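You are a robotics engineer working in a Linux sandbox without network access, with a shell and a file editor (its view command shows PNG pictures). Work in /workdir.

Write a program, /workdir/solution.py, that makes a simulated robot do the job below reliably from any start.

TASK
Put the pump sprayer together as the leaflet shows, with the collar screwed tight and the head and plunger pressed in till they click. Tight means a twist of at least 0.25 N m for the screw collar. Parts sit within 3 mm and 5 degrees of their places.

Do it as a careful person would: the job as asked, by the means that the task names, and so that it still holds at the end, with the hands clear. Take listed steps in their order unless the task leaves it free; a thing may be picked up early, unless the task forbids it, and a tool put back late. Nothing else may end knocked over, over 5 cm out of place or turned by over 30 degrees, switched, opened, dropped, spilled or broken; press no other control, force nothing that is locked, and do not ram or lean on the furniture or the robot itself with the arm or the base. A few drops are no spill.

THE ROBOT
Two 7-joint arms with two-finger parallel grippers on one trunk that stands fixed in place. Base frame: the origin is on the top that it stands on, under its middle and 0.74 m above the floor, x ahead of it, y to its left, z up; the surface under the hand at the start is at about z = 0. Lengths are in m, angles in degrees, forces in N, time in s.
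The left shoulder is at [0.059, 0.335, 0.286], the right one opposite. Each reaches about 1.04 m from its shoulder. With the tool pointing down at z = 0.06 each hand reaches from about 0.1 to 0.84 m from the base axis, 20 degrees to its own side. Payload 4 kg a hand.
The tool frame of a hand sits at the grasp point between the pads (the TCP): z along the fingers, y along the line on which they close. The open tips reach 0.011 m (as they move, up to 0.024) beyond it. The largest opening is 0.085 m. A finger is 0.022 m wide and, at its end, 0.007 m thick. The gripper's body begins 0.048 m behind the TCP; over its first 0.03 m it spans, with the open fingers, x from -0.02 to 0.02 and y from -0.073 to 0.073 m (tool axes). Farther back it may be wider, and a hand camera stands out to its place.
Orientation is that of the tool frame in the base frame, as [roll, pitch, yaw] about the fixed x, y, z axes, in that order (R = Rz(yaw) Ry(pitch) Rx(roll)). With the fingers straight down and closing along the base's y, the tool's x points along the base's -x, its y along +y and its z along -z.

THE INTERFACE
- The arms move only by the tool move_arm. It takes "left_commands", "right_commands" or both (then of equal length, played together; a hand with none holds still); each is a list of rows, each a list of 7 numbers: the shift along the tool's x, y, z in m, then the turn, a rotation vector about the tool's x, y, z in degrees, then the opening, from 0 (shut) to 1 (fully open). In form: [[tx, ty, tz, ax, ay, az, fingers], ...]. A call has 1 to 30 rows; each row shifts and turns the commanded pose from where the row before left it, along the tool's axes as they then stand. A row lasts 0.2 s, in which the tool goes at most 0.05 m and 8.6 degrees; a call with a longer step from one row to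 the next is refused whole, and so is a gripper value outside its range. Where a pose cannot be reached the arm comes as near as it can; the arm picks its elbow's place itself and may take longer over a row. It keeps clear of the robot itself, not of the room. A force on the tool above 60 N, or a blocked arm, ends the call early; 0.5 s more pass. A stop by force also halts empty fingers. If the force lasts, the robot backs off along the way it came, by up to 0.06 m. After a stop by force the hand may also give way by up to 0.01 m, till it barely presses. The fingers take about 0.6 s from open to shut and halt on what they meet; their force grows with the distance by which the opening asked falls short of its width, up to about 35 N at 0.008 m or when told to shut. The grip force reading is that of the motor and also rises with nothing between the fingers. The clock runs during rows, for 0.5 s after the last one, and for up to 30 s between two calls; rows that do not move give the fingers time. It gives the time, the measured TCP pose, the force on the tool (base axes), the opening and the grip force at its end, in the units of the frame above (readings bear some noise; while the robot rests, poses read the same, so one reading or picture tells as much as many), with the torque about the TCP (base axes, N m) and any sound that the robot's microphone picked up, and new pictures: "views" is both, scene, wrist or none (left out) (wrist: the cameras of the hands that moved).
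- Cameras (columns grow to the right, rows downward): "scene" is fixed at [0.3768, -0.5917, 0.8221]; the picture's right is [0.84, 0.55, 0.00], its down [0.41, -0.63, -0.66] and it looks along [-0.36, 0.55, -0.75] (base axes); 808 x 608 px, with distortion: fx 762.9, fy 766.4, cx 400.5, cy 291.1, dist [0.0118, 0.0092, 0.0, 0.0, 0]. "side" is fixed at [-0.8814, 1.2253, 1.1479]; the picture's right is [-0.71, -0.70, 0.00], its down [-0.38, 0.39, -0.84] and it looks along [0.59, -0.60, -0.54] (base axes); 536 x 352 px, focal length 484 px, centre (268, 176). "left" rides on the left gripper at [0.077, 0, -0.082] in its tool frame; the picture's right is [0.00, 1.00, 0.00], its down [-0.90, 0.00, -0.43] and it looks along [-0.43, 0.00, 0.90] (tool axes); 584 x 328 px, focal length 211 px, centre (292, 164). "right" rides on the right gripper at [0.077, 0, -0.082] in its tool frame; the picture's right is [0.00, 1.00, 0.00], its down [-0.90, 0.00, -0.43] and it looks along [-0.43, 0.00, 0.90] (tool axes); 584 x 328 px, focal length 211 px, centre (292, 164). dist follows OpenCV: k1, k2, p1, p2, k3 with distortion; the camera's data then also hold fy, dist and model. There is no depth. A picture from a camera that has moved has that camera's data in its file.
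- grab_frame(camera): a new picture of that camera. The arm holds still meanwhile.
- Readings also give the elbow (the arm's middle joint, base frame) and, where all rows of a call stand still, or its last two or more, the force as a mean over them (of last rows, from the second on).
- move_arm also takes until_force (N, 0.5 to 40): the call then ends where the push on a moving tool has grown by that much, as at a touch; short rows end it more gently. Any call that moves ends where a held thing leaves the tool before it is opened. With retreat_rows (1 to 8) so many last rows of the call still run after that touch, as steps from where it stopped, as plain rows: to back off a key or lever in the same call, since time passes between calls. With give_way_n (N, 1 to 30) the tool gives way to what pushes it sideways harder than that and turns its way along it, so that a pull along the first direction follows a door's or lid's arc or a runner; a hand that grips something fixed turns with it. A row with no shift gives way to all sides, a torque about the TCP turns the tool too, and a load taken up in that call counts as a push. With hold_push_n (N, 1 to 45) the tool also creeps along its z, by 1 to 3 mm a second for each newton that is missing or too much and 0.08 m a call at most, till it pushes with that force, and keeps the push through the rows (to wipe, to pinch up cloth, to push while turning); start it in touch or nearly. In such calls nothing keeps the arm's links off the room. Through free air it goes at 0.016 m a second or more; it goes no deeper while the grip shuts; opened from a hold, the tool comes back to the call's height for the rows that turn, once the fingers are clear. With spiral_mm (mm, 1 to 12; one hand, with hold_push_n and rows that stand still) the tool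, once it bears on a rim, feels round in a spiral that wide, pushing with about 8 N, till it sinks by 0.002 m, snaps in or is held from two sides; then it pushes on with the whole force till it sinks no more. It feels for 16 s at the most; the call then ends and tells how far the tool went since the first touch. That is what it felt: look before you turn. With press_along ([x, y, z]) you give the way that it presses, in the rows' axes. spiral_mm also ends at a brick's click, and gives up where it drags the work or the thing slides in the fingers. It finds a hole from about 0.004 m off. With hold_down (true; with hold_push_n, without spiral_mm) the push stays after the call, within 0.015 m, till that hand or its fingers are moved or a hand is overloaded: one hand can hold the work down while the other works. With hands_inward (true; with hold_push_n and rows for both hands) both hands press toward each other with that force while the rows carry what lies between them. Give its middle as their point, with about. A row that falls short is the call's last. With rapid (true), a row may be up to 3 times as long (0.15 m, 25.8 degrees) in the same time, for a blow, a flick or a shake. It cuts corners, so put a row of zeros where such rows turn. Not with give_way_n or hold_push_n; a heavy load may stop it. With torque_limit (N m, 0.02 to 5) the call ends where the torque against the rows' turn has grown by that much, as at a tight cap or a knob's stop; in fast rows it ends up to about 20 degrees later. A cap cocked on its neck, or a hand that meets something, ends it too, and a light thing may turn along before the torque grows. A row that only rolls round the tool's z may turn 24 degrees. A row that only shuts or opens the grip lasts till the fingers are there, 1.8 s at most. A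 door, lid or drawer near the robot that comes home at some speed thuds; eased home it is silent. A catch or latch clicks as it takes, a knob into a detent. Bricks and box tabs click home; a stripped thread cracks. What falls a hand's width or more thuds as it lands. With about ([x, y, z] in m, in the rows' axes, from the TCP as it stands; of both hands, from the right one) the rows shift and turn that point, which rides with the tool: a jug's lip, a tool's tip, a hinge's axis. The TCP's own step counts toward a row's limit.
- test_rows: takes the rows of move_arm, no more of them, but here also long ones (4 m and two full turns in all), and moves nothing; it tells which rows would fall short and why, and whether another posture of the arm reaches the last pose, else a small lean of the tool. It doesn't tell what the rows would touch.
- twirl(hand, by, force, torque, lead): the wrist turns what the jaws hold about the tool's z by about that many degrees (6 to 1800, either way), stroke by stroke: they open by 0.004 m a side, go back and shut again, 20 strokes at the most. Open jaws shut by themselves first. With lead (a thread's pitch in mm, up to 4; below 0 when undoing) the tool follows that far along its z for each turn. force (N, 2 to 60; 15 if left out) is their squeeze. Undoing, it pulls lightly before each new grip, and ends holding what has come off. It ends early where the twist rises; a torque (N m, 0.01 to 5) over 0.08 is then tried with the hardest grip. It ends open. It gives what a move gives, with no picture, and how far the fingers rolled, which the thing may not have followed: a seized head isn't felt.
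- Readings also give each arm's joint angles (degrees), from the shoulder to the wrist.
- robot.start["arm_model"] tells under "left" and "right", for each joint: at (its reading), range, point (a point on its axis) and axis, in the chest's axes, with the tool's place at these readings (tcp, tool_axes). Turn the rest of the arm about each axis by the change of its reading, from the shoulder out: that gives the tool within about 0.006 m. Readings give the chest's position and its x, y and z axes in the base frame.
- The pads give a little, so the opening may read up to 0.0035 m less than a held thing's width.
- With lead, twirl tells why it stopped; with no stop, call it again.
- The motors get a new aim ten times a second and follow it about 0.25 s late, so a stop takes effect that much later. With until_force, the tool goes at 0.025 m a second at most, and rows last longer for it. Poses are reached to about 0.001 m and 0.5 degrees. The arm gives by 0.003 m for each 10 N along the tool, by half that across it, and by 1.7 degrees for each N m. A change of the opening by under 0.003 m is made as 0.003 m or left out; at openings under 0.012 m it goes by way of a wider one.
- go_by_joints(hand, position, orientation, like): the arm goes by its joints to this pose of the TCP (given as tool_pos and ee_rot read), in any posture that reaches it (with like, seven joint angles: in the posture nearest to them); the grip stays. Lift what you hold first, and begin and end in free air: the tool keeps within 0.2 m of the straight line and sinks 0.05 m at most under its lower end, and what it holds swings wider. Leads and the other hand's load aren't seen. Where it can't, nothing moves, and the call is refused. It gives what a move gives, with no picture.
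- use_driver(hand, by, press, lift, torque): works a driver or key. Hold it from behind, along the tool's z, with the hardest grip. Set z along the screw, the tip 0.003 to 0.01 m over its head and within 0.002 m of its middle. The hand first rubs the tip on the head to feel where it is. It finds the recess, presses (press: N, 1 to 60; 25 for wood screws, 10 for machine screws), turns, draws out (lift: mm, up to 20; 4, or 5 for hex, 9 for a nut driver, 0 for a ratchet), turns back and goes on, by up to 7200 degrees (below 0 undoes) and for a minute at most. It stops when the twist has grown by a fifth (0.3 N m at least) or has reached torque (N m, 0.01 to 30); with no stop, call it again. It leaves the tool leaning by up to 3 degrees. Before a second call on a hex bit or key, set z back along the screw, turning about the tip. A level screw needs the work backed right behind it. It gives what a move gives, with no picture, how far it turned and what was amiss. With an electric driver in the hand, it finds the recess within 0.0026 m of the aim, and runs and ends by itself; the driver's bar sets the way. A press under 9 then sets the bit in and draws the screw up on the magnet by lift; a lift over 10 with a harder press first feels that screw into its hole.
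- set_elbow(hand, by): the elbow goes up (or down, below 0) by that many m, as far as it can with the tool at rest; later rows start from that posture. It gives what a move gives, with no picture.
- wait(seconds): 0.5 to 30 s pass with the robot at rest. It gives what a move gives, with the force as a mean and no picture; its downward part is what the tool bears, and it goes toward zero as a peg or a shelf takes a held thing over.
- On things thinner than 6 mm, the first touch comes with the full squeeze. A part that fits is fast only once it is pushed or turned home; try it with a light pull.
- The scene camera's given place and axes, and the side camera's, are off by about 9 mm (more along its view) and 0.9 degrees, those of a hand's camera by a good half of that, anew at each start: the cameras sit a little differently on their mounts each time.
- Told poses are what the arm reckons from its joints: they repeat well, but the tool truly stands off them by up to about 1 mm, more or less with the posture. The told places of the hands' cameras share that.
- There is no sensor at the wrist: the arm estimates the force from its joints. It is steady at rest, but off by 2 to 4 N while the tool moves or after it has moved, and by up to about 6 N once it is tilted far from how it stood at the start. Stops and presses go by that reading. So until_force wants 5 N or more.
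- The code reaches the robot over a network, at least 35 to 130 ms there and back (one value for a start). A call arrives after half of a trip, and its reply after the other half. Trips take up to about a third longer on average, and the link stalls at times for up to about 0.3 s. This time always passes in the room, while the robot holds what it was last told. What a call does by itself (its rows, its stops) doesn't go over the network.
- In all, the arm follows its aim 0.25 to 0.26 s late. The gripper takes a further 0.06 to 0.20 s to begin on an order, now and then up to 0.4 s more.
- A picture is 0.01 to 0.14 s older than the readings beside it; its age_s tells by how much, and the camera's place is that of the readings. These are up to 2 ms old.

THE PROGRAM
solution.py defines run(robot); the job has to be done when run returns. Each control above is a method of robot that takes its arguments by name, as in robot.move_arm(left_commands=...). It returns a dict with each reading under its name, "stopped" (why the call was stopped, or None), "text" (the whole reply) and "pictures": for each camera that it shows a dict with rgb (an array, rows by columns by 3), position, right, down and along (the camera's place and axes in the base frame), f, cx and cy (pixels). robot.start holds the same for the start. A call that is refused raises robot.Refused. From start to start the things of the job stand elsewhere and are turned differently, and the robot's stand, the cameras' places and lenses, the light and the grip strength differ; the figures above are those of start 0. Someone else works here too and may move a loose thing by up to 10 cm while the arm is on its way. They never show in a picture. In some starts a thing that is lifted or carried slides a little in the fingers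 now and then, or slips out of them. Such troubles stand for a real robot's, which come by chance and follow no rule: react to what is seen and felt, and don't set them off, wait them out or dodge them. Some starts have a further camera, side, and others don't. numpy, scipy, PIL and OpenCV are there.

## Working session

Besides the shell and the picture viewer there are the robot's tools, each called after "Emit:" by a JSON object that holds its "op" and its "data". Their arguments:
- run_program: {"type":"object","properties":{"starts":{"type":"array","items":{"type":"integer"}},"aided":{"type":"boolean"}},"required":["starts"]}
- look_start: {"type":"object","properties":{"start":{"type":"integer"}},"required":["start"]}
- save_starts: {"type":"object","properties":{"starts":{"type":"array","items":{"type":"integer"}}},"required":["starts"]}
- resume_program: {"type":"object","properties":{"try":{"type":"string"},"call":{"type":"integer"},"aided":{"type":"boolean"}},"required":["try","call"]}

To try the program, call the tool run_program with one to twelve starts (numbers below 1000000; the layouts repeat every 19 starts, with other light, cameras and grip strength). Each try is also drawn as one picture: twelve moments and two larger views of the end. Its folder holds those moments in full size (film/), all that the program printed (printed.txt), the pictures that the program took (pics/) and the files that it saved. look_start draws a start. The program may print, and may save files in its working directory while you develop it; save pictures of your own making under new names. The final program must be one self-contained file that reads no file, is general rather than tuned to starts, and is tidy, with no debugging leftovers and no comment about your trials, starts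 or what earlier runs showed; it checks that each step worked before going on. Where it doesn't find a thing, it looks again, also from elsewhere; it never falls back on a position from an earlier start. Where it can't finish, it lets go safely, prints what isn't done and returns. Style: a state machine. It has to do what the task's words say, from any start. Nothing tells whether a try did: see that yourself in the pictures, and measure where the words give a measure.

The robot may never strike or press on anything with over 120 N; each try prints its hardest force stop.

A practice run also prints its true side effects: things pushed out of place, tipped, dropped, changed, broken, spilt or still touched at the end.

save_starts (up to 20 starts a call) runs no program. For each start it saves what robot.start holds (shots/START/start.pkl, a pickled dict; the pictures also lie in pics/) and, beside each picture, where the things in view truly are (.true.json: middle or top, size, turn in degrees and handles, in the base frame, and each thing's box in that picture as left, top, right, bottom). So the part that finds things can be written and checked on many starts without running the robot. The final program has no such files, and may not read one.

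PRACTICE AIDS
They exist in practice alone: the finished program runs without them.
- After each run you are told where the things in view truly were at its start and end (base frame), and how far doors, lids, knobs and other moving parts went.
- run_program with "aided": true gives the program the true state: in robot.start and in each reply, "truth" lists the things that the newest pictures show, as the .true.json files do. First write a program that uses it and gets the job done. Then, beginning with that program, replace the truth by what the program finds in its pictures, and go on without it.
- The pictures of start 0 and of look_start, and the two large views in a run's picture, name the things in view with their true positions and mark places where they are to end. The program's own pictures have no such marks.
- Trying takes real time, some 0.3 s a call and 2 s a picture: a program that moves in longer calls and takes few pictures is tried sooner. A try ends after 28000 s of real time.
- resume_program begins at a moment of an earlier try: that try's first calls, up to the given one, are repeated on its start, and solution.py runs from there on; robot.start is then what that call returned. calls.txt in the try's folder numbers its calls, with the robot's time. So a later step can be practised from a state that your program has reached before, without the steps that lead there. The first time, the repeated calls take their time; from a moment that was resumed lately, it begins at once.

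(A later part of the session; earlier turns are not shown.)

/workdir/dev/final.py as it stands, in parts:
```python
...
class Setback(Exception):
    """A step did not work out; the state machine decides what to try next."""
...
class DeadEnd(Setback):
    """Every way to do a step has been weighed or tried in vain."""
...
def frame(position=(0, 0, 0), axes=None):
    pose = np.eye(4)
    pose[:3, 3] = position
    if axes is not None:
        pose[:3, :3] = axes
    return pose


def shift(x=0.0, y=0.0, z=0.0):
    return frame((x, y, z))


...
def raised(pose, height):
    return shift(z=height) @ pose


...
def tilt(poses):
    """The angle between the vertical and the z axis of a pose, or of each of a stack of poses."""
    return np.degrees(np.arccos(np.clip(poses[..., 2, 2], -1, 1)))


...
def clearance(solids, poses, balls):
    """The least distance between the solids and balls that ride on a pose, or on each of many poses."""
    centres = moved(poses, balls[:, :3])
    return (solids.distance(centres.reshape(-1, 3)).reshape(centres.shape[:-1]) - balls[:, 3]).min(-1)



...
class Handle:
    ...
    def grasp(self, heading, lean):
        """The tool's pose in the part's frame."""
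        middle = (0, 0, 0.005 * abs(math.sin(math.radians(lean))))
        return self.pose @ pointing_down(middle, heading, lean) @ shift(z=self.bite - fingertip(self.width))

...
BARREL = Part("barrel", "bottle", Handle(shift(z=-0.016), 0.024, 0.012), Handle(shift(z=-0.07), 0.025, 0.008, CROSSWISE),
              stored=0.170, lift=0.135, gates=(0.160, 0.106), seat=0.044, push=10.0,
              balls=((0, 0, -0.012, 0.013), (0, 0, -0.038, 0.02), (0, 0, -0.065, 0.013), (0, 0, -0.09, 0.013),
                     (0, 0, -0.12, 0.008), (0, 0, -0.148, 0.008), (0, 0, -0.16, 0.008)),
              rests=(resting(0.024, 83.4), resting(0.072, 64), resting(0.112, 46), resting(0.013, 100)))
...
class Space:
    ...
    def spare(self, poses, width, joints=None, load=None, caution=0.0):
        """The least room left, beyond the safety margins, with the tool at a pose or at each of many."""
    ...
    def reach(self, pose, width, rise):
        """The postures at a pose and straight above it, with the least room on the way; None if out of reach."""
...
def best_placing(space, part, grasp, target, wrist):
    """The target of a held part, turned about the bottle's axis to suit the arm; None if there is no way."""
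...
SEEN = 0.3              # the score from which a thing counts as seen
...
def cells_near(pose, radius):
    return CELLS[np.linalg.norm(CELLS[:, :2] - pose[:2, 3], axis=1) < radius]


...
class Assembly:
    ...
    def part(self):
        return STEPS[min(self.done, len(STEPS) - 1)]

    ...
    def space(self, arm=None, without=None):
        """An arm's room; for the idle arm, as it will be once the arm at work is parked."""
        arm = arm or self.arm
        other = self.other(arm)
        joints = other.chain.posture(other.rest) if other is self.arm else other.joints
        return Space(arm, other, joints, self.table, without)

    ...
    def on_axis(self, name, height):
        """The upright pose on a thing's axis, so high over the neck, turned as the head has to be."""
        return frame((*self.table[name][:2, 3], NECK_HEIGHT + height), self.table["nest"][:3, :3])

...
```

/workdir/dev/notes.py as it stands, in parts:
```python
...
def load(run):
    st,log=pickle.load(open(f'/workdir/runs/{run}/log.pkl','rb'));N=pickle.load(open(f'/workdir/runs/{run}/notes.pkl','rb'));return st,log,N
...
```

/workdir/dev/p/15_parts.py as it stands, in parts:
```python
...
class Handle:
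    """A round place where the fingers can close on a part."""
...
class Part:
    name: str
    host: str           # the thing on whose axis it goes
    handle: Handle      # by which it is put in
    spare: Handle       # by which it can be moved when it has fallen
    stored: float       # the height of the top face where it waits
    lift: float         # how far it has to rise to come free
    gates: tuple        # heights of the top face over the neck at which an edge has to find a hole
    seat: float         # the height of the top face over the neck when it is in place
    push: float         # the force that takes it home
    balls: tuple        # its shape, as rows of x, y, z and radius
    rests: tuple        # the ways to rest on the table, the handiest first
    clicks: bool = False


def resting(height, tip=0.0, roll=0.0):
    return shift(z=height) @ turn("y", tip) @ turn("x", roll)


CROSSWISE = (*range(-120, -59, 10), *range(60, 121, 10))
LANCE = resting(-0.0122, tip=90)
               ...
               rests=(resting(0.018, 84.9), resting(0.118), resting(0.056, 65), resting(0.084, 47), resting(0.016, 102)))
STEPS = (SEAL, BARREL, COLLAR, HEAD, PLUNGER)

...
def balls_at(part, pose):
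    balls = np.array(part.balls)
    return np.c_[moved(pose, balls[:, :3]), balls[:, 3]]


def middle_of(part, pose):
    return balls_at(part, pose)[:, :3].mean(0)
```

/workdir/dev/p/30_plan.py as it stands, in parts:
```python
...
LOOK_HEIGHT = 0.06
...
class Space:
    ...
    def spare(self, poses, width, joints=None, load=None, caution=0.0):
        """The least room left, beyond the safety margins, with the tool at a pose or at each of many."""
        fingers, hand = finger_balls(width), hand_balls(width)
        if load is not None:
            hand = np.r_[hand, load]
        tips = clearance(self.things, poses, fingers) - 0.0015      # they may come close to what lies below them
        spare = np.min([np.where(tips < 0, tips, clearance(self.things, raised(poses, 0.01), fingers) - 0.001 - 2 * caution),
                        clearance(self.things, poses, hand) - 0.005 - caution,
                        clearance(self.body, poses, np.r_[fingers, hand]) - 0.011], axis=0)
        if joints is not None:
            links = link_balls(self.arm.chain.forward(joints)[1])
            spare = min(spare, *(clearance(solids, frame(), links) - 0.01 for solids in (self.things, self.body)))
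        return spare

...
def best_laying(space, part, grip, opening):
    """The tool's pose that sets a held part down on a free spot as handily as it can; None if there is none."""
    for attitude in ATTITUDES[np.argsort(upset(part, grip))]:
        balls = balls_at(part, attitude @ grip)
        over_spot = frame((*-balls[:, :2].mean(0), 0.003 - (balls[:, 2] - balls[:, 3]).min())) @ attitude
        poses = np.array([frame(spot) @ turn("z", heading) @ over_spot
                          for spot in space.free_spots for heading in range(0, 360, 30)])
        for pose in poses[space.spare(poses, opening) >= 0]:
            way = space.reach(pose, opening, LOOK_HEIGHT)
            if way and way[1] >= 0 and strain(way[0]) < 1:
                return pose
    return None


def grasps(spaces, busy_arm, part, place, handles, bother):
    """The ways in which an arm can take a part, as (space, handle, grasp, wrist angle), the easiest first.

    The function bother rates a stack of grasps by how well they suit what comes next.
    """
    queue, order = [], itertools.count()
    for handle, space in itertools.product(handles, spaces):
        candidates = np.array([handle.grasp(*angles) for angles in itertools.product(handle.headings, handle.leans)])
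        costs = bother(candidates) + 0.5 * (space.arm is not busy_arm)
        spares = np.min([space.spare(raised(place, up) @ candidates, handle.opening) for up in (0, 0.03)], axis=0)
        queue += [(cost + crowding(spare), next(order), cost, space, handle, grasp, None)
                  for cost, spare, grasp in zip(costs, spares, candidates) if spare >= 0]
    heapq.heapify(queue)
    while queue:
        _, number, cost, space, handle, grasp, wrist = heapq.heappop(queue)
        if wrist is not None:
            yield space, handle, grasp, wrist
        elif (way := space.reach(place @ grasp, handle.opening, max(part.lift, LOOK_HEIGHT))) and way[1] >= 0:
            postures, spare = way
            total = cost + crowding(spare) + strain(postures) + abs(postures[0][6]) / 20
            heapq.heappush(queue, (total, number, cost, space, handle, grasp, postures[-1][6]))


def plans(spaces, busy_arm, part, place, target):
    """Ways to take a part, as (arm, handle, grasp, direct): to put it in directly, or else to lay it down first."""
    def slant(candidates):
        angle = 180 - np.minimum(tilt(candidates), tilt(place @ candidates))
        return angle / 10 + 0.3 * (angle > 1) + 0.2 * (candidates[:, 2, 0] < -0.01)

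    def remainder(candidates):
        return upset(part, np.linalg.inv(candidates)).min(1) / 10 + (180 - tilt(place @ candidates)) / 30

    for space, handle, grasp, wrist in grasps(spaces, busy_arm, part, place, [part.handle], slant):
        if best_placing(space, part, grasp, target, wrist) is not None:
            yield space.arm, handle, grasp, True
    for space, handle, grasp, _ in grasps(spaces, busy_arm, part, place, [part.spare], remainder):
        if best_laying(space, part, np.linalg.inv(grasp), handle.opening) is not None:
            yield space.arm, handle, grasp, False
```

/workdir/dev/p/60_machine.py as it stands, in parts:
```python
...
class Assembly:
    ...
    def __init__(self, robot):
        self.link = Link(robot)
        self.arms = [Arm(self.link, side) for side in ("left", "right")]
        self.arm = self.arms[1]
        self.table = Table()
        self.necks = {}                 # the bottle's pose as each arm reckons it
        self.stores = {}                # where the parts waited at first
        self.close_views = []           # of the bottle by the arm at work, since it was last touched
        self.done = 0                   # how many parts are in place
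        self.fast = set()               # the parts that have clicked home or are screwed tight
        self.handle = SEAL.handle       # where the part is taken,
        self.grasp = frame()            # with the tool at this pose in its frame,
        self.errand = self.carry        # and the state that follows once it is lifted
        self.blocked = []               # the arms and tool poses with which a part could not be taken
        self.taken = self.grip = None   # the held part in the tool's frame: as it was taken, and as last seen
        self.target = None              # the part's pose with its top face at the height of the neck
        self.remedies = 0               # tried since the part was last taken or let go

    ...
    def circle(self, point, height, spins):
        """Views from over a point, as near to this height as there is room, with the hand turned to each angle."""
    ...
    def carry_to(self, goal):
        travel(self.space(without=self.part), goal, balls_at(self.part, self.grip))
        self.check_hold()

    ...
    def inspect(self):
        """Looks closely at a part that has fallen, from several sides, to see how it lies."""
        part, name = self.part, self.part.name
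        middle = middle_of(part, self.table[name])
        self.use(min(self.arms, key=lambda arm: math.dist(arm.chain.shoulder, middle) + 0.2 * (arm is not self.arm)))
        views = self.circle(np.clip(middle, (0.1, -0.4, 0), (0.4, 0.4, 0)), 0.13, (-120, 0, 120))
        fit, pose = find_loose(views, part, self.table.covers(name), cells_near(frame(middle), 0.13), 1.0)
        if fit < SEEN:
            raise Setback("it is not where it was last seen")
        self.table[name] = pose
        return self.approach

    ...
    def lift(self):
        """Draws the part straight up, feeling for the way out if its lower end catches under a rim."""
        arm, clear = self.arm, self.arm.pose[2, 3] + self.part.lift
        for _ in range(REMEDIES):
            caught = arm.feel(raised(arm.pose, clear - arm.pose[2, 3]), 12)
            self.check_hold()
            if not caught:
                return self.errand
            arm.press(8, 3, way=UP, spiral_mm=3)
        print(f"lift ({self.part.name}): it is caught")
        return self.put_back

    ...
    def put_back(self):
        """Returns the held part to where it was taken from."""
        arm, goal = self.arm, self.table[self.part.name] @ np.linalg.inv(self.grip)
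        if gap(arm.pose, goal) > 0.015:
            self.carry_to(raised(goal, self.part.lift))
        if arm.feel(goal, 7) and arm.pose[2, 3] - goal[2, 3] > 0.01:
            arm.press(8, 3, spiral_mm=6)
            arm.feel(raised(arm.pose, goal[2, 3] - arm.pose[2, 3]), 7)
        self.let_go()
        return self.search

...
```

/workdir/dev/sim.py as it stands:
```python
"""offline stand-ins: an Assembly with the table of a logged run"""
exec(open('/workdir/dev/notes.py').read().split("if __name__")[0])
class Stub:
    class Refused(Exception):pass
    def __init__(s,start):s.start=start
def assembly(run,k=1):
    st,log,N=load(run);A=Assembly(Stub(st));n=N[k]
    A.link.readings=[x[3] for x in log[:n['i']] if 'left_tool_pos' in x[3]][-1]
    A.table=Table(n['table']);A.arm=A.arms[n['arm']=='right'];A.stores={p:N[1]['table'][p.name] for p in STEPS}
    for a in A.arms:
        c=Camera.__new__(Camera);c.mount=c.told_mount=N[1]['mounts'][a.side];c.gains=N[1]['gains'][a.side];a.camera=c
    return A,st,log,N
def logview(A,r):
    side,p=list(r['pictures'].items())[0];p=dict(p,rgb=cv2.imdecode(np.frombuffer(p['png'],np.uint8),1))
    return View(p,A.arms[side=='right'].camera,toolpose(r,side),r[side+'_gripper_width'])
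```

Emit:
{"op": "run_program", "data": {"starts": [200,201,202,203,204,205], "aided": true}}

```text
start 200: the program ran to its end; ended at 934 s after 237 calls; force stops 0; side effects: none; picture: runs/024_start200/film.png
truly, at the start (base frame, m): neck seal middle [0.139, 0.11, 0.006], turned -58.0 degrees; pump barrel middle [0.23, 0.27, 0.092], turned -90.0 degrees; screw collar middle [0.11, -0.227, 0.011], turned -52.0 degrees; sprayer head middle [0.25, -0.248, 0.025], turned -90.0 degrees; pump plunger middle [0.23, 0.21, 0.099], turned -90.0 degrees; sprayer leaflet middle [0.531, 0.068, 0.133], turned -90.0 degrees; sprayer bottle middle [0.21, 0.0, 0.069], turned -90.0 degrees
truly, at the end (base frame, m): neck seal middle [0.21, 0.0, 0.127], turned -84.0 degrees; pump barrel middle [0.21, -0.001, 0.095], turned 123.0 degrees; screw collar middle [0.21, 0.0, 0.13], turned -60.0 degrees; sprayer head middle [0.209, 0.001, 0.156], turned -90.0 degrees; pump plunger middle [0.21, -0.001, 0.142], turned -120.0 degrees; glass polish tub middle [0.58, 0.52, 0.045], turned -72.0 degrees
victims {'barrel'}
take (seal): it is not where it was last seen
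carry (barrel): DROPPED
The sprayer is assembled.

start 201: the program ran to its end; ended at 2669 s after 381 calls; force stops 0; side effects: none; picture: runs/024_start201/film.png
truly, at the start (base frame, m): neck seal middle [0.168, 0.168, 0.006], turned -108.0 degrees; pump barrel middle [0.23, 0.27, 0.092], turned -90.0 degrees; screw collar middle [0.129, -0.101, 0.011], turned -94.0 degrees; sprayer head middle [0.25, -0.248, 0.025], turned -90.0 degrees; pump plunger middle [0.23, 0.21, 0.099], turned -90.0 degrees; sprayer leaflet middle [0.404, -0.103, 0.133], turned -90.0 degrees; sprayer bottle middle [0.21, 0.0, 0.069], turned -90.0 degrees; glass polish tub middle [0.58, 0.52, 0.045], turned -72.0 degrees
truly, at the end (base frame, m): neck seal middle [0.21, 0.001, 0.127], turned -134.0 degrees; pump barrel middle [0.235, 0.25, 0.208], turned -68.0 degrees; screw collar middle [0.129, -0.101, 0.011], turned -94.0 degrees; sprayer head middle [0.25, -0.248, 0.025], turned -90.0 degrees; pump plunger middle [0.23, 0.21, 0.099], turned -90.0 degrees; glass polish tub middle [0.58, 0.52, 0.045], turned -72.0 degrees
victims {'barrel'}
carry (barrel): DROPPED
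inspect (barrel): it is not where it was last seen
inspect (barrel): it is not where it was last seen
inspect (barrel): it is not where it was last seen
inspect (barrel): it is not where it was last seen
inspect (barrel): it is not where it was last seen
inspect (barrel): it is not where it was last seen
inspect (barrel): it is not where it was last seen
inspect (barrel): it is not where it was last seen
inspect (barrel): it is not where it was last seen
inspect (barrel): it is not where it was last seen
Not done: barrel, collar, head, plunger.

start 202: the program ran to its end; ended at 417 s after 108 calls; force stops 0; side effects: none; picture: runs/024_start202/film.png
truly, at the start (base frame, m): neck seal middle [0.055, 0.111, 0.006], turned -81.0 degrees; pump barrel middle [0.23, 0.27, 0.092], turned -90.0 degrees; screw collar middle [0.034, -0.103, 0.011], turned -82.0 degrees; sprayer head middle [0.25, -0.248, 0.025], turned -90.0 degrees; pump plunger middle [0.23, 0.21, 0.099], turned -90.0 degrees; sprayer leaflet middle [0.452, -0.031, 0.133], turned -74.0 degrees; glass polish tub middle [0.58, 0.52, 0.045], turned -72.0 degrees; sprayer bottle middle [0.21, 0.0, 0.069], turned -90.0 degrees
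truly, at the end (base frame, m): neck seal middle [0.21, 0.0, 0.127], turned -109.0 degrees; pump barrel middle [0.295, 0.03, 0.016], turned -171.0 degrees; screw collar middle [0.034, -0.103, 0.011], turned -82.0 degrees; sprayer head middle [0.25, -0.248, 0.025], turned -90.0 degrees; pump plunger middle [0.23, 0.21, 0.099], turned -90.0 degrees; glass polish tub middle [0.58, 0.52, 0.045], turned -72.0 degrees
victims {'barrel'}
carry (barrel): DROPPED
approach (barrel): there is no way to take it
approach (barrel): there is no way to take it
Not done: barrel, collar, head, plunger.

start 203: the program ran to its end; ended at 751 s after 219 calls; force stops 0; side effects: none; picture: runs/024_start203/film.png
truly, at the start (base frame, m): neck seal middle [0.115, 0.158, 0.006], turned -56.0 degrees; pump barrel middle [0.23, 0.27, 0.092], turned -90.0 degrees; screw collar middle [0.167, -0.179, 0.011], turned -122.0 degrees; sprayer head middle [0.25, -0.248, 0.025], turned -90.0 degrees; pump plunger middle [0.23, 0.21, 0.099], turned -90.0 degrees; sprayer leaflet middle [0.482, 0.116, 0.133], turned -72.0 degrees; sprayer bottle middle [0.21, 0.0, 0.069], turned -90.0 degrees; glass polish tub middle [0.58, 0.52, 0.045], turned -72.0 degrees
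truly, at the end (base frame, m): neck seal middle [0.21, 0.0, 0.127], turned -68.0 degrees; pump barrel middle [0.21, 0.0, 0.095], turned 38.0 degrees; screw collar middle [0.21, 0.0, 0.13], turned -125.0 degrees; sprayer head middle [0.209, 0.002, 0.157], turned -90.0 degrees; pump plunger middle [0.21, 0.0, 0.142], turned -119.0 degrees; glass polish tub middle [0.58, 0.52, 0.045], turned -72.0 degrees
victims {'barrel'}
lift (barrel): it has slipped out of the fingers
carry (barrel): DROPPED
The sprayer is assembled.

start 204: the program ran to its end; ended at 430 s after 109 calls; force stops 0; side effects: none; picture: runs/024_start204/film.png
truly, at the start (base frame, m): neck seal middle [0.13, 0.23, 0.006], turned -97.0 degrees; pump barrel middle [0.23, 0.27, 0.092], turned -90.0 degrees; screw collar middle [0.111, -0.144, 0.011], turned -113.0 degrees; sprayer head middle [0.25, -0.248, 0.025], turned -90.0 degrees; pump plunger middle [0.23, 0.21, 0.099], turned -90.0 degrees; sprayer leaflet middle [0.394, 0.057, 0.133], turned -90.0 degrees; sprayer bottle middle [0.21, 0.0, 0.069], turned -90.0 degrees
truly, at the end (base frame, m): neck seal middle [0.211, -0.001, 0.127], turned -104.0 degrees; pump barrel middle [0.272, 0.092, 0.019], turned 0.0 degrees; screw collar middle [0.111, -0.144, 0.011], turned -113.0 degrees; sprayer head middle [0.25, -0.248, 0.025], turned -90.0 degrees; pump plunger middle [0.23, 0.21, 0.099], turned -90.0 degrees; glass polish tub middle [0.58, 0.52, 0.045], turned -72.0 degrees
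victims {'barrel'}
carry (barrel): DROPPED
approach (barrel): there is no way to take it
approach (barrel): there is no way to take it
Not done: barrel, collar, head, plunger.

start 205: the program ran to its end; ended at 1177 s after 310 calls; force stops 0; side effects: none; picture: runs/024_start205/film.png
truly, at the start (base frame, m): neck seal middle [0.152, 0.093, 0.006], turned -56.0 degrees; pump barrel middle [0.23, 0.22, 0.092], turned -90.0 degrees; screw collar middle [0.05, -0.132, 0.011], turned -96.0 degrees; sprayer head middle [0.25, -0.298, 0.025], turned -90.0 degrees; pump plunger middle [0.23, 0.16, 0.099], turned -90.0 degrees; sprayer leaflet middle [0.418, -0.059, 0.133], turned -81.0 degrees; sprayer bottle middle [0.21, -0.05, 0.069], turned -90.0 degrees; glass polish tub middle [0.58, 0.47, 0.045], turned -72.0 degrees
truly, at the end (base frame, m): neck seal middle [0.211, -0.049, 0.127], turned -68.0 degrees; pump barrel middle [0.349, 0.249, 0.016], turned 38.0 degrees; screw collar middle [0.05, -0.132, 0.011], turned -96.0 degrees; sprayer head middle [0.25, -0.298, 0.025], turned -90.0 degrees; pump plunger middle [0.23, 0.16, 0.099], turned -90.0 degrees
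victims {'barrel'}
carry (barrel): DROPPED
Not done: barrel, collar, head, plunger.
```

```bash
cd /workdir && export OMP_NUM_THREADS=1; for s in 200 202 203 204 205; do echo == $s; python dev/notes.py 024_start$s 55 | grep barrel | sed -n '/DROPPED/,$p'; done; python dev/notes.py 024_start201 55 | grep barrel | head -12
```

```text
== 200
81 262s cpu0 r barrel carry est [0.237 0.235 0.282] t1 err [-103.6  -30.7  266. ] t83 DROPPED
83 264s cpu0 r barrel recover est [0.231 0.271 0.092] t0 err [-134.9    9.    76. ] t83 
101 428s cpu251 r barrel search est [0.367 0.262 0.015] t83 err [ 0.7  0.3 -1. ] t83 0.04 0.49 0.04 0.5 0.04 0.49 0.04 0.5 0.04 0.5 
109 487s cpu55 l barrel inspect est [0.366 0.262 0.015] t83 err [-0.2  0.3 -1. ] t83 0.58 
112 525s cpu2 l barrel approach est [0.366 0.262 0.015] t83 err [ 0.2 -0.3 -1. ] t83 
116 531s cpu0 l barrel take est [0.366 0.261 0.015] t83 
117 537s cpu0 l barrel lift est [0.366 0.261 0.148] t83 err [ 0.4 -0.8 -0.9] t83 
122 548s cpu2 l barrel carry est [ 0.21  -0.001  0.237] t0 err [ 1.  -0.5 -1.4] t0 0.61 
128 560s cpu0 l barrel fit est [ 0.211 -0.001  0.094] t0 
133 576s cpu1 l barrel check est [ 0.21  -0.     0.095] t0 err [-0.2 -0.4 -0.1] t0 0.78 
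== 202
69 228s cpu0 r barrel carry est [0.237 0.171 0.296] t0 err [-57.5 140.7 280.4] t83 DROPPED
71 231s cpu0 r barrel recover est [0.231 0.27  0.092] t0 err [-64.4 240.3  76. ] t83 
77 247s cpu6 r barrel search est [0.295 0.029 0.015] t83 err [-0.1 -1.2 -1. ] t83 0.04 0.62 
87 284s cpu72 r barrel inspect est [0.295 0.03  0.015] t83 err [-0.3 -0.4 -1. ] t83 0.67 
87 284s cpu2 r barrel approach est [0.295 0.03  0.015] t83 err [-0.3 -0.4 -1. ] t83 there is no way to take it
89 317s cpu0 r barrel recover est [0.295 0.03  0.015] t83 err [-0.3 -0.4 -1. ] t83 
95 339s cpu8 r barrel search est [0.295 0.029 0.015] t83 err [-0.2 -1.5 -1. ] t83 0.04 0.64 
105 378s cpu72 r barrel inspect est [0.295 0.029 0.015] t83 err [-0.4 -0.6 -1. ] t83 0.66 
105 378s cpu2 r barrel approach est [0.295 0.029 0.015] t83 err [-0.4 -0.6 -1. ] t83 there is no way to take it
107 410s cpu0 r barrel give_up est [0.295 0.029 0.015] t83 err [-0.4 -0.6 -1. ] t83 
108 417s cpu0 r barrel finish est [0.295 0.029 0.015] t83 err [-0.4 -0.6 -1. ] t83 
== 203
88 289s cpu0 r barrel carry est [0.236 0.198 0.293] t0 err [  5.3  67.4 276.8] t83 DROPPED
90 291s cpu0 r barrel recover est [0.228 0.27  0.092] t0 err [ -2.7 139.4  76. ] t83 
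96 307s cpu7 r barrel search est [0.23  0.131 0.015] t83 err [-0.9 -0.2 -1. ] t83 0.04 0.56 
105 344s cpu48 r barrel inspect est [0.231 0.13  0.015] t83 err [-0.1 -0.7 -1. ] t83 0.63 
109 382s cpu2 r barrel approach est [0.232 0.13  0.015] t83 err [ 0.9 -0.7 -1. ] t83 
113 387s cpu0 r barrel take est [0.232 0.131 0.015] t83 
114 393s cpu0 r barrel lift est [0.233 0.131 0.15 ] t83 err [ 0.5 -0.5 -0.2] t83 
118 401s cpu1 r barrel carry est [ 0.208 -0.001  0.236] t0 err [-0.5  0.1 -0.9] t1 0.84 
124 413s cpu0 r barrel fit est [ 0.21  -0.002  0.094] t0 
130 439s cpu1 r barrel check est [ 0.21  -0.002  0.095] t0 err [-0.4 -0.4 -0.5] t0 0.8 
== 204
71 240s cpu0 r barrel carry est [0.236 0.149 0.297] t0 err [-36.2  56.8 277.7] t79 DROPPED
73 242s cpu0 r barrel recover est [0.231 0.27  0.092] t0 err [-41.5 178.3  73. ] t79 
79 259s cpu7 r barrel search est [0.272 0.094 0.015] t83 err [ 0.4  1.7 -4. ] t79 0.04 0.57 
88 296s cpu63 r barrel inspect est [0.272 0.093 0.02 ] t79 err [-0.   1.   1.5] t79 0.66 
88 296s cpu2 r barrel approach est [0.272 0.093 0.02 ] t79 err [-0.   1.   1.5] t79 there is no way to take it
90 329s cpu0 r barrel recover est [0.272 0.093 0.02 ] t79 err [-0.   1.   1.5] t79 
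96 352s cpu7 r barrel search est [0.273 0.093 0.015] t83 err [ 0.6  1.4 -4. ] t79 0.17 0.62 
105 389s cpu60 r barrel inspect est [0.272 0.093 0.02 ] t79 err [-0.   1.2  1.4] t79 0.68 
105 389s cpu2 r barrel approach est [0.272 0.093 0.02 ] t79 err [-0.   1.2  1.4] t79 there is no way to take it
107 422s cpu0 r barrel give_up est [0.272 0.093 0.02 ] t79 err [-0.   1.2  1.4] t79 
109 430s cpu0 r barrel finish est [0.272 0.093 0.02 ] t79 err [-0.   1.2  1.4] t79 
== 205
71 241s cpu0 r barrel carry est [0.228 0.021 0.29 ] t0 err [102.3  14.9 267.6] t93 DROPPED
73 243s cpu0 r barrel recover est [0.231 0.22  0.092] t0 err [104.9 214.   70. ] t93 
91 407s cpu261 r barrel search est [0.127 0.005 0.015] t83 err [ 0.8 -2.1 -7. ] t92 0.08 0.51 0.04 0.48 0.13 0.46 0.15 0.48 0.07 0.5 
100 466s cpu57 r barrel inspect est [0.127 0.008 0.022] t92 err [ 1.2 -1.1  0.6] t92 0.44 
104 509s cpu3 r barrel approach est [0.124 0.011 0.022] t92 err [-1.6 -1.2  0.6] t92 
108 514s cpu0 r barrel take est [0.124 0.012 0.022] t92 
109 520s cpu0 r barrel lift est [0.125 0.01  0.155] t92 err [ 1.  -0.1 -3.9] t116 
115 532s cpu0 r barrel lay_down est [0.348 0.24  0.032] t85 err [-8.4  0.3 15.8] t83 
131 574s cpu52 l barrel inspect est [0.356 0.24  0.015] t83 err [ 0.3 -0.1 -1. ] t83 0.57 
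134 612s cpu2 l barrel approach est [0.357 0.24  0.015] t83 err [ 1.3 -0.5 -1. ] t83 
138 618s cpu0 l barrel take est [0.357 0.239 0.015] t83 
139 624s cpu0 l barrel lift est [0.357 0.238 0.149] t83 err [ 0.2 -0.2  0.1] t83 
144 631s cpu0 l barrel lay_down est [0.348 0.24  0.019] t85 err [ 2.1 10.3  4.4] t84 
158 663s cpu46 l barrel inspect est [0.347 0.23  0.015] t83 err [ 1.  -0.2  0. ] t84 0.63 
162 704s cpu2 l barrel approach est [0.348 0.23  0.015] t83 err [ 1.5 -0.3  0. ] t84 
166 710s cpu0 l barrel take est [0.348 0.229 0.015] t83 
167 716s cpu0 l barrel lift est [0.346 0.229 0.151] t83 err [ 1.3 -0.5  0.6] t84 
172 723s cpu0 l barrel lay_down est [0.347 0.24  0.02 ] t85 err [-0.5 -1.9  4.2] t83 
186 755s cpu46 l barrel inspect est [0.348 0.242 0.015] t83 err [ 0.3 -0.4 -1. ] t83 0.59 
190 797s cpu2 l barrel approach est [0.348 0.242 0.015] t83 err [ 0.3 -0.4 -1. ] t83 
194 802s cpu0 l barrel take est [0.349 0.242 0.015] t83 
195 808s cpu0 l barrel lift est [0.348 0.243 0.149] t83 err [ 0.6  0.1 -0.2] t84 
200 815s cpu0 l barrel lay_down est [0.348 0.239 0.02 ] t85 err [ -0.4 -10.    4.9] t84 
214 847s cpu50 l barrel inspect est [0.348 0.249 0.015] t83 err [ 0.4 -0.4  0. ] t84 0.56 
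218 889s cpu2 l barrel approach est [0.348 0.249 0.015] t83 err [ 0.4 -0.4  0. ] t84 
222 894s cpu0 l barrel take est [0.349 0.248 0.015] t83 
223 900s cpu0 l barrel lift est [0.348 0.249 0.151] t83 err [ 1.2 -0.5  0.5] t84 
228 908s cpu0 l barrel lay_down est [0.347 0.24  0.02 ] t85 err [  0.5 -11.6   3.5] t83 
242 939s cpu44 l barrel inspect est [0.348 0.251 0.015] t83 err [ 1.1 -0.7 -1. ] t83 0.6 
246 981s cpu2 l barrel approach est [0.348 0.251 0.015] t83 err [ 1.1 -0.7 -1. ] t83 
250 986s cpu0 l barrel take est [0.348 0.251 0.015] t83 
251 992s cpu0 l barrel lift est [0.347 0.251 0.15 ] t83 err [ 1.3 -0.6 -0.8] t84 
256 1000s cpu0 l barrel lay_down est [0.348 0.24  0.02 ] t85 err [-0.1 -1.2  3.7] t83 
270 1031s cpu42 l barrel inspect est [0.348 0.241 0.015] t83 err [ 0.4  0.  -1. ] t83 0.61 
274 1072s cpu2 l barrel approach est [0.348 0.241 0.015] t83 err [ 0.4  0.  -1. ] t83 
278 1078s cpu0 l barrel take est [0.349 0.241 0.015] t83 
279 1084s cpu0 l barrel lift est [0.348 0.239 0.149] t83 err [ 0.6 -0.3 -0.1] t84 
284 1091s cpu0 l barrel lay_down est [0.348 0.24  0.02 ] t85 err [-1.  -6.9  3.5] t83 
298 1123s cpu47 l barrel inspect est [0.349 0.246 0.015] t83 err [ 0.  -0.8 -1. ] t83 0.56 
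302 1165s cpu2 l barrel approach est [0.349 0.246 0.015] t83 err [ 0.  -0.8 -1. ] t83 
306 1170s cpu0 l barrel take est [0.35  0.246 0.015] t83 
309 1173s cpu0 l barrel put_back est [0.35  0.246 0.015] t83 err [ 1.  -2.7 -1. ] t83 
309 1173s cpu0 l barrel give_up est [0.35  0.246 0.015] t83 err [ 1.  -2.7 -1. ] t83 
310 1177s cpu0 l barrel finish est [0.35  0.246 0.015] t83 err [ 1.  -2.7 -1. ] t83 
61 211s cpu2 r barrel approach est [0.23  0.271 0.092] t0 err [-0.1  0.8  0. ] t0 
65 216s cpu0 r barrel take est [0.23  0.271 0.092] t0 
66 222s cpu0 r barrel lift est [0.23  0.27  0.226] t0 err [-0.4  0.4 -0.7] t0 
70 227s cpu0 r barrel carry est [0.235 0.25  0.277] t0 err [-0.2  0.4 69.1] t0 DROPPED
72 229s cpu0 r barrel recover est [0.23  0.271 0.092] t0 err [  -5.   21. -116.] t0 
90 391s cpu249 r barrel search est [0.342 0.034 0.015] t84 err [ 106.8 -215.8 -193. ] t0 0.11 0.37 0.11 0.35 0.13 0.4 0.16 0.39 0.2 0.45 
103 454s cpu43 r barrel inspect est [0.342 0.034 0.015] t84 err [ 106.8 -215.8 -193. ] t0 0.29 it is not where it was last seen
105 486s cpu0 r barrel recover est [0.342 0.034 0.015] t84 err [ 106.8 -215.8 -193. ] t0 
123 654s cpu206 r barrel search est [0.341 0.034 0.015] t83 err [ 106.2 -216.1 -193. ] t0 0.08 0.39 0.11 0.41 0.16 0.42 0.13 0.42 0.2 0.49 
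135 715s cpu34 r barrel inspect est [0.341 0.034 0.015] t83 err [ 106.2 -216.1 -193. ] t0 0.27 it is not where it was last seen
137 747s cpu0 r barrel recover est [0.341 0.034 0.015] t83 err [ 106.2 -216.1 -193. ] t0 
155 906s cpu184 r barrel search est [0.322 0.033 0.011] t80 err [  86.6 -216.7 -197.2] t0 0.1 0.29 0.11 0.31 0.13 0.36 0.2 0.34 0.04 0.38 
```

```bash
cd /workdir && export OMP_NUM_THREADS=1; cat > /tmp/a.py <<'E'
exec(open('/workdir/dev/sim.py').read())
for run,i in (('024_start205',131),('024_start202',87),('024_start204',88),('024_start200',109)):
    st,log,N=load(run);k=[k for k,n in enumerate(N) if n['i']==i][0]
    A,st,log,N=assembly(run,k);part=BARREL;place=A.table['barrel'];print(run,place[:3,3],place[:3,2],A.table['leaflet'][:3,3],A.table['bottle'][:3,3])
    for arm in A.arms:
        sp=A.space(arm,part)
        for h in (part.handle,part.spare):
            ang=list(itertools.product(h.headings,h.leans));c=np.array([h.grasp(*a) for a in ang])
            s=np.min([sp.spare(raised(place,up)@c,h.opening) for up in(0,0.03)],axis=0)
            ok=[(a,g) for a,g,x in zip(ang,c,s) if x>=0]
            r=[(a,g) for a,g in ok if (w:=sp.reach(place@g,h.opening,0.06)) and w[1]>=0]
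            r2=[(a,g) for a,g in r if (w:=sp.reach(place@g,h.opening,0.135)) and w[1]>=0]
            print(arm.side,'best spare %.4f'%s.max(),ang[s.argmax()],len(ok),len(r),len(r2),sorted({a[1] for a,g in r}))
        print('  placing',[l for l in range(-70,71,5) if best_placing(sp,part,part.handle.grasp(0,l),A.on_axis('bottle',0),0) is not None])
E
python /tmp/a.py
```

```text
024_start205 [0.279  0.2342 0.024 ] [-0.9907 -0.0723  0.1149] [ 0.324  -0.0726  0.    ] [ 0.2095 -0.05    0.129 ]
left best spare -0.0131 (55, 70) 0 0 0 []
left best spare 0.0144 (190, -90) 28 21 20 [-120, -110, -100, -90, -80, 100, 110]
  placing [-70, -65, -60, -55, -50, -45, -40, -35, -30, -25, -20, -15, -10, -5, 0, 5, 10, 15, 20, 25, 30, 35, 40, 45, 50, 55, 60, 65, 70]
right best spare -0.0131 (55, 70) 0 0 0 []
right best spare 0.0144 (190, -90) 28 11 9 [-100, -90, -80, 100]
  placing [-70, -65, -60, -55, -50, -45, -40, -35, -30, -25, -20, -15, -10, -5, 0, 5, 10, 15, 20, 25, 30, 35, 40, 45, 50, 55, 60, 65, 70]
024_start202 [ 0.299  -0.0478  0.024 ] [ 0.0551 -0.9918  0.1149] [ 0.3628 -0.0562  0.    ] [ 0.2098 -0.0004  0.129 ]
left best spare -0.0045 (155, -65) 0 0 0 []
left best spare -0.0106 (0, 120) 0 0 0 []
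  placing [-70, -65, -60, -55, -50, -45, -40, -35, -30, -25, -20, -15, -10, -5, 0, 5, 10, 15, 20, 25, 30, 35, 40, 45, 50, 55, 60, 65, 70]
right best spare -0.0045 (155, -65) 0 0 0 []
right best spare -0.0106 (0, 120) 0 0 0 []
  placing [-70, -65, -60, -55, -50, -45, -40, -35, -30, -25, -20, -15, -10, -5, 0, 5, 10, 15, 20, 25, 30, 35, 40, 45, 50, 55, 60, 65, 70]
024_start204 [0.3014 0.0222 0.0348] [ 0.377  -0.9078  0.1837] [0.3   0.056 0.   ] [ 0.2101 -0.0001  0.129 ]
left best spare -0.0144 (210, -35) 0 0 0 []
left best spare -0.0011 (5, 90) 0 0 0 []
  placing [-70, -65, -60, -55, -50, -45, -40, -35, -30, -25, -20, -15, -10, -5, 0, 5, 10, 15, 20, 25, 30, 35, 40, 45, 50, 55, 60, 65, 70]
right best spare -0.0144 (210, -35) 0 0 0 []
right best spare -0.0011 (5, 90) 0 0 0 []
  placing [-70, -65, -60, -55, -50, -45, -40, -35, -30, -25, -20, -15, -10, -5, 0, 5, 10, 15, 20, 25, 30, 35, 40, 45, 50, 55, 60, 65, 70]
024_start200 [0.3834 0.3377 0.024 ] [0.2249 0.9676 0.1149] [0.4354 0.072  0.    ] [ 0.2099 -0.0003  0.129 ]
left best spare 0.0211 (0, 70) 145 117 115 [-70, -65, -60, -55, -50, -45, -40, -35, -30, -25, -20, 35, 40, 45, 50, 55, 60, 65, 70]
left best spare 0.0198 (0, 80) 84 71 71 [-120, -110, -100, -90, -80, -70, -60, 60, 70, 80, 90, 100, 110, 120]
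  placing [-70, -65, -60, -55, -50, -45, -40, -35, -30, -25, -20, -15, -10, -5, 0, 5, 10, 15, 20, 25, 30, 35, 40, 45, 50, 55, 60, 65, 70]
right best spare 0.0211 (0, 70) 145 0 0 []
right best spare 0.0198 (0, 80) 84 53 49 [-120, -110, -100, -90, -80, 80, 90, 100, 110, 120]
  placing [-70, -65, -60, -55, -50, -45, -40, -35, -30, -25, -20, -15, -10, -5, 0, 5, 10, 15, 20, 25, 30, 35, 40, 45, 50, 55, 60, 65, 70]
```

```bash
cd /workdir && export OMP_NUM_THREADS=1; python - <<'E'
def sub(f,a,b,n=1):
    s=open(f).read();assert s.count(a)>=1,(f,a);open(f,'w').write(s.replace(a,b,n))
p='dev/p/15_parts.py';m='dev/p/60_machine.py';q='dev/p/30_plan.py'
s=open(p).read();a=s.index('CROSSWISE = (');b=s.index('STEPS = (')
s=s[:a]+'''def crosswise(axis, width, heights):
    """Handles along a rod, which the fingers take from the side."""
    leans = (*range(-120, -59, 10), *range(60, 121, 10))
    return tuple(Handle(axis @ shift(z=height), width, min(0.008, 0.002 + width / 3), leans) for height in heights)


LANCE = resting(-0.0122, tip=90)

SEAL = Part("seal", "bottle", Handle(shift(z=-0.003), 0.040, 0.005),
            spares=(Handle(resting(-0.009, 180), 0.030, 0.004),),
            stored=0.012, lift=0.04, gates=(0.012,), seat=0.004, push=8.0,
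            balls=((0, 0, -0.012, 0.02),),
            rests=(resting(0.012), resting(0, 180)))
BARREL = Part("barrel", "bottle", Handle(shift(z=-0.016), 0.024, 0.012),
              spares=crosswise(frame(), 0.025, (-0.06, -0.088)) + crosswise(frame(), 0.0065, (-0.12, -0.145)),
              stored=0.170, lift=0.135, gates=(0.160, 0.106), seat=0.044, push=10.0,
              balls=((0, 0, -0.012, 0.013), (0, 0, -0.038, 0.02), (0, 0, -0.065, 0.013), (0, 0, -0.09, 0.013),
                     (0, 0, -0.12, 0.008), (0, 0, -0.148, 0.008), (0, 0, -0.16, 0.008)),
              rests=(resting(0.024, 83.4), resting(0.072, 64), resting(0.112, 46), resting(0.013, 100),
                     resting(0.156), resting(0.286)))
COLLAR = Part("collar", "barrel", Handle(shift(z=-0.009), 0.052, 0.008),
              spares=(Handle(resting(-0.013, 180), 0.052, 0.008),),
              stored=0.022, lift=0.04, gates=(0.066, 0.047, 0.030), seat=0.021, push=8.0,
              balls=((0, 0, -0.018, 0.028),),
              rests=(resting(0.022), resting(0, 180)))
HEAD = Part("head", "barrel", Handle(shift(z=-0.012), 0.038, 0.011, headings=(0, 180)),
            spares=crosswise(LANCE, 0.011, (0.034, 0.058)),
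            stored=0.040, lift=0.05, gates=(0.075,), seat=0.044, push=30.0, clicks=True,
            balls=((0, 0, -0.018, 0.021), (-0.035, 0, -0.013, 0.014), (-0.06, 0, -0.013, 0.014),
                   (-0.083, 0, -0.013, 0.014), (0.035, 0, -0.013, 0.01), (0.06, 0, -0.013, 0.01),
                   (0.086, 0, -0.013, 0.01)),
            rests=(resting(0.031), resting(0.019, roll=90), resting(0.019, roll=-90), resting(0, roll=180)))
PLUNGER = Part("plunger", "head", Handle(shift(z=-0.009), 0.034, 0.009),
               spares=crosswise(frame(), 0.008, (-0.042, -0.065, -0.09)),
               stored=0.158, lift=0.11, gates=(0.162,), seat=0.072, push=25.0, clicks=True,
               balls=((0, 0, -0.016, 0.018), (0, 0, -0.05, 0.011), (0, 0, -0.08, 0.011), (0, 0, -0.108, 0.011)),
               rests=(resting(0.018, 84.9), resting(0.118), resting(0.056, 65), resting(0.084, 47),
                      resting(0.016, 102), resting(0.248)))
'''+s[b:]
open(p,'w').write(s)
sub(p,"    spare: Handle       # by which it can be moved when it has fallen","    spares: tuple       # handles by which it can be moved when it has fallen")
sub(p,'''def middle_of(part, pose):
    return balls_at(part, pose)[:, :3].mean(0)
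''','''def middle_of(part, pose):
    return balls_at(part, pose)[:, :3].mean(0)


def lift_from(part, pose):
    """How far to lift a part from this pose; one that stands high up is free already."""
    return min(part.lift, max(0.02, 0.31 - pose[2, 3]))

''')
sub(q,'max(part.lift, LOOK_HEIGHT))) and way[1] >= 0:','rise)) and way[1] >= 0:')
sub(q,'    queue, order = [], itertools.count()\n','    queue, order, rise = [], itertools.count(), max(lift_from(part, place), LOOK_HEIGHT)\n')
sub(q,'[part.spare], remainder','part.spares, remainder')
sub(q,'''        over_spot = frame((*-balls[:, :2].mean(0), 0.003 - (balls[:, 2] - balls[:, 3]).min())) @ attitude
''','''        over_spot = frame((*-balls[0, :2], 0.003 - (balls[:, 2] - balls[:, 3]).min())) @ attitude
''')
sub(q,'''        for pose in poses[space.spare(poses, opening) >= 0]:
''','''        with_part = space.spare(raised(poses, 0.01), opening, load=balls_at(part, grip))
        for pose in poses[np.minimum(space.spare(poses, opening), with_part) >= 0]:
''')
sub(q,'''        spare = np.min([np.where(tips < 0, tips, clearance(self.things, raised(poses, 0.01), fingers) - 0.001 - 2 * caution),
''','''        flanks = clearance(self.things, raised(poses, 0.01), fingers) - 0.001 - 2 * caution
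        spare = np.min([np.where(tips < 0, tips, flanks),
''')
sub(m,'arm, clear = self.arm, self.arm.pose[2, 3] + self.part.lift\n','arm = self.arm\n        clear = arm.pose[2, 3] + lift_from(self.part, self.table[self.part.name])\n')
sub(m,'self.carry_to(raised(goal, self.part.lift))','self.carry_to(raised(goal, lift_from(self.part, self.table[self.part.name])))')
sub(m,'''        views = self.circle(np.clip(middle, (0.1, -0.4, 0), (0.4, 0.4, 0)), 0.13, (-120, 0, 120))
''','''        views = self.circle(np.clip(middle, (0.1, -0.4, 0), (0.4, 0.4, 0)), middle[2] + 0.115, (-120, 0, 120))
''')
sub(m,'''cells_near(frame(middle), 0.13), 1.0)
        if fit < SEEN:
            raise Setback("it is not where it was last seen")''','''cells_near(frame(middle), 0.13), 1.0)
        if fit < SEEN:
            raise DeadEnd("it is not where it seemed to be")''')
E
cat > /tmp/a.py <<'E'
exec(open('/workdir/dev/sim.py').read())
def job(a):
    run,i=a
    st,log,N=load(run);k=[k for k,n in enumerate(N) if n['i']==i][0]
    A,st,log,N=assembly(run,k);part=PARTS=[p for p in STEPS if p.name==N[k]['part']][0];o=[run]
    for _ in range(3):
        place=A.table[part.name];t=time.process_time()
        r=next(plans([A.space(a,part) for a in A.arms],A.arm,part,place,A.on_axis('bottle',0)),None)
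        if r is None:o.append('none');break
        arm,h,g,d=r;o.append(f'{place[:3,3].round(3)} {arm.side} {h.pose[:3,3]} tilt{180-tilt(place@g):.0f} direct={d} {time.process_time()-t:.0f}s')
        if d:break
        A.table[part.name]=best_laying(A.space(arm,part),part,np.linalg.inv(g),h.opening)@np.linalg.inv(g)
    return '\n   '.join(o)
with Pool(2) as P:
    for o in P.imap(job,(('024_start205',100),('024_start205',131),('024_start202',87),('024_start204',88),('024_start200',109))):print(o)
E
python /tmp/a.py
```

```text
024_start205
   [ 0.05  -0.005  0.019] right [ 0.    0.   -0.06] tilt22 direct=False 3s
   [ 0.113 -0.231  0.03 ] right [ 0.     0.    -0.016] tilt45 direct=True 1s
024_start205
   [0.279 0.234 0.024] left [ 0.     0.    -0.088] tilt6 direct=False 3s
   [0.35  0.234 0.026] right [ 0.     0.    -0.016] tilt16 direct=True 1s
024_start202
   [ 0.299 -0.048  0.024] right [ 0.     0.    -0.145] tilt6 direct=False 3s
   [0.132 0.18  0.026] right [ 0.     0.    -0.145] tilt5 direct=False 3s
   [0.132 0.18  0.026] right [ 0.     0.    -0.145] tilt5 direct=False 3s
024_start204
   [0.301 0.022 0.035] right [ 0.    0.   -0.12] tilt20 direct=False 3s
   [ 0.348 -0.243  0.032] left [ 0.     0.    -0.016] tilt39 direct=True 1s
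024_start200
   [0.383 0.338 0.024] left [ 0.     0.    -0.016] tilt43 direct=True 1s
```

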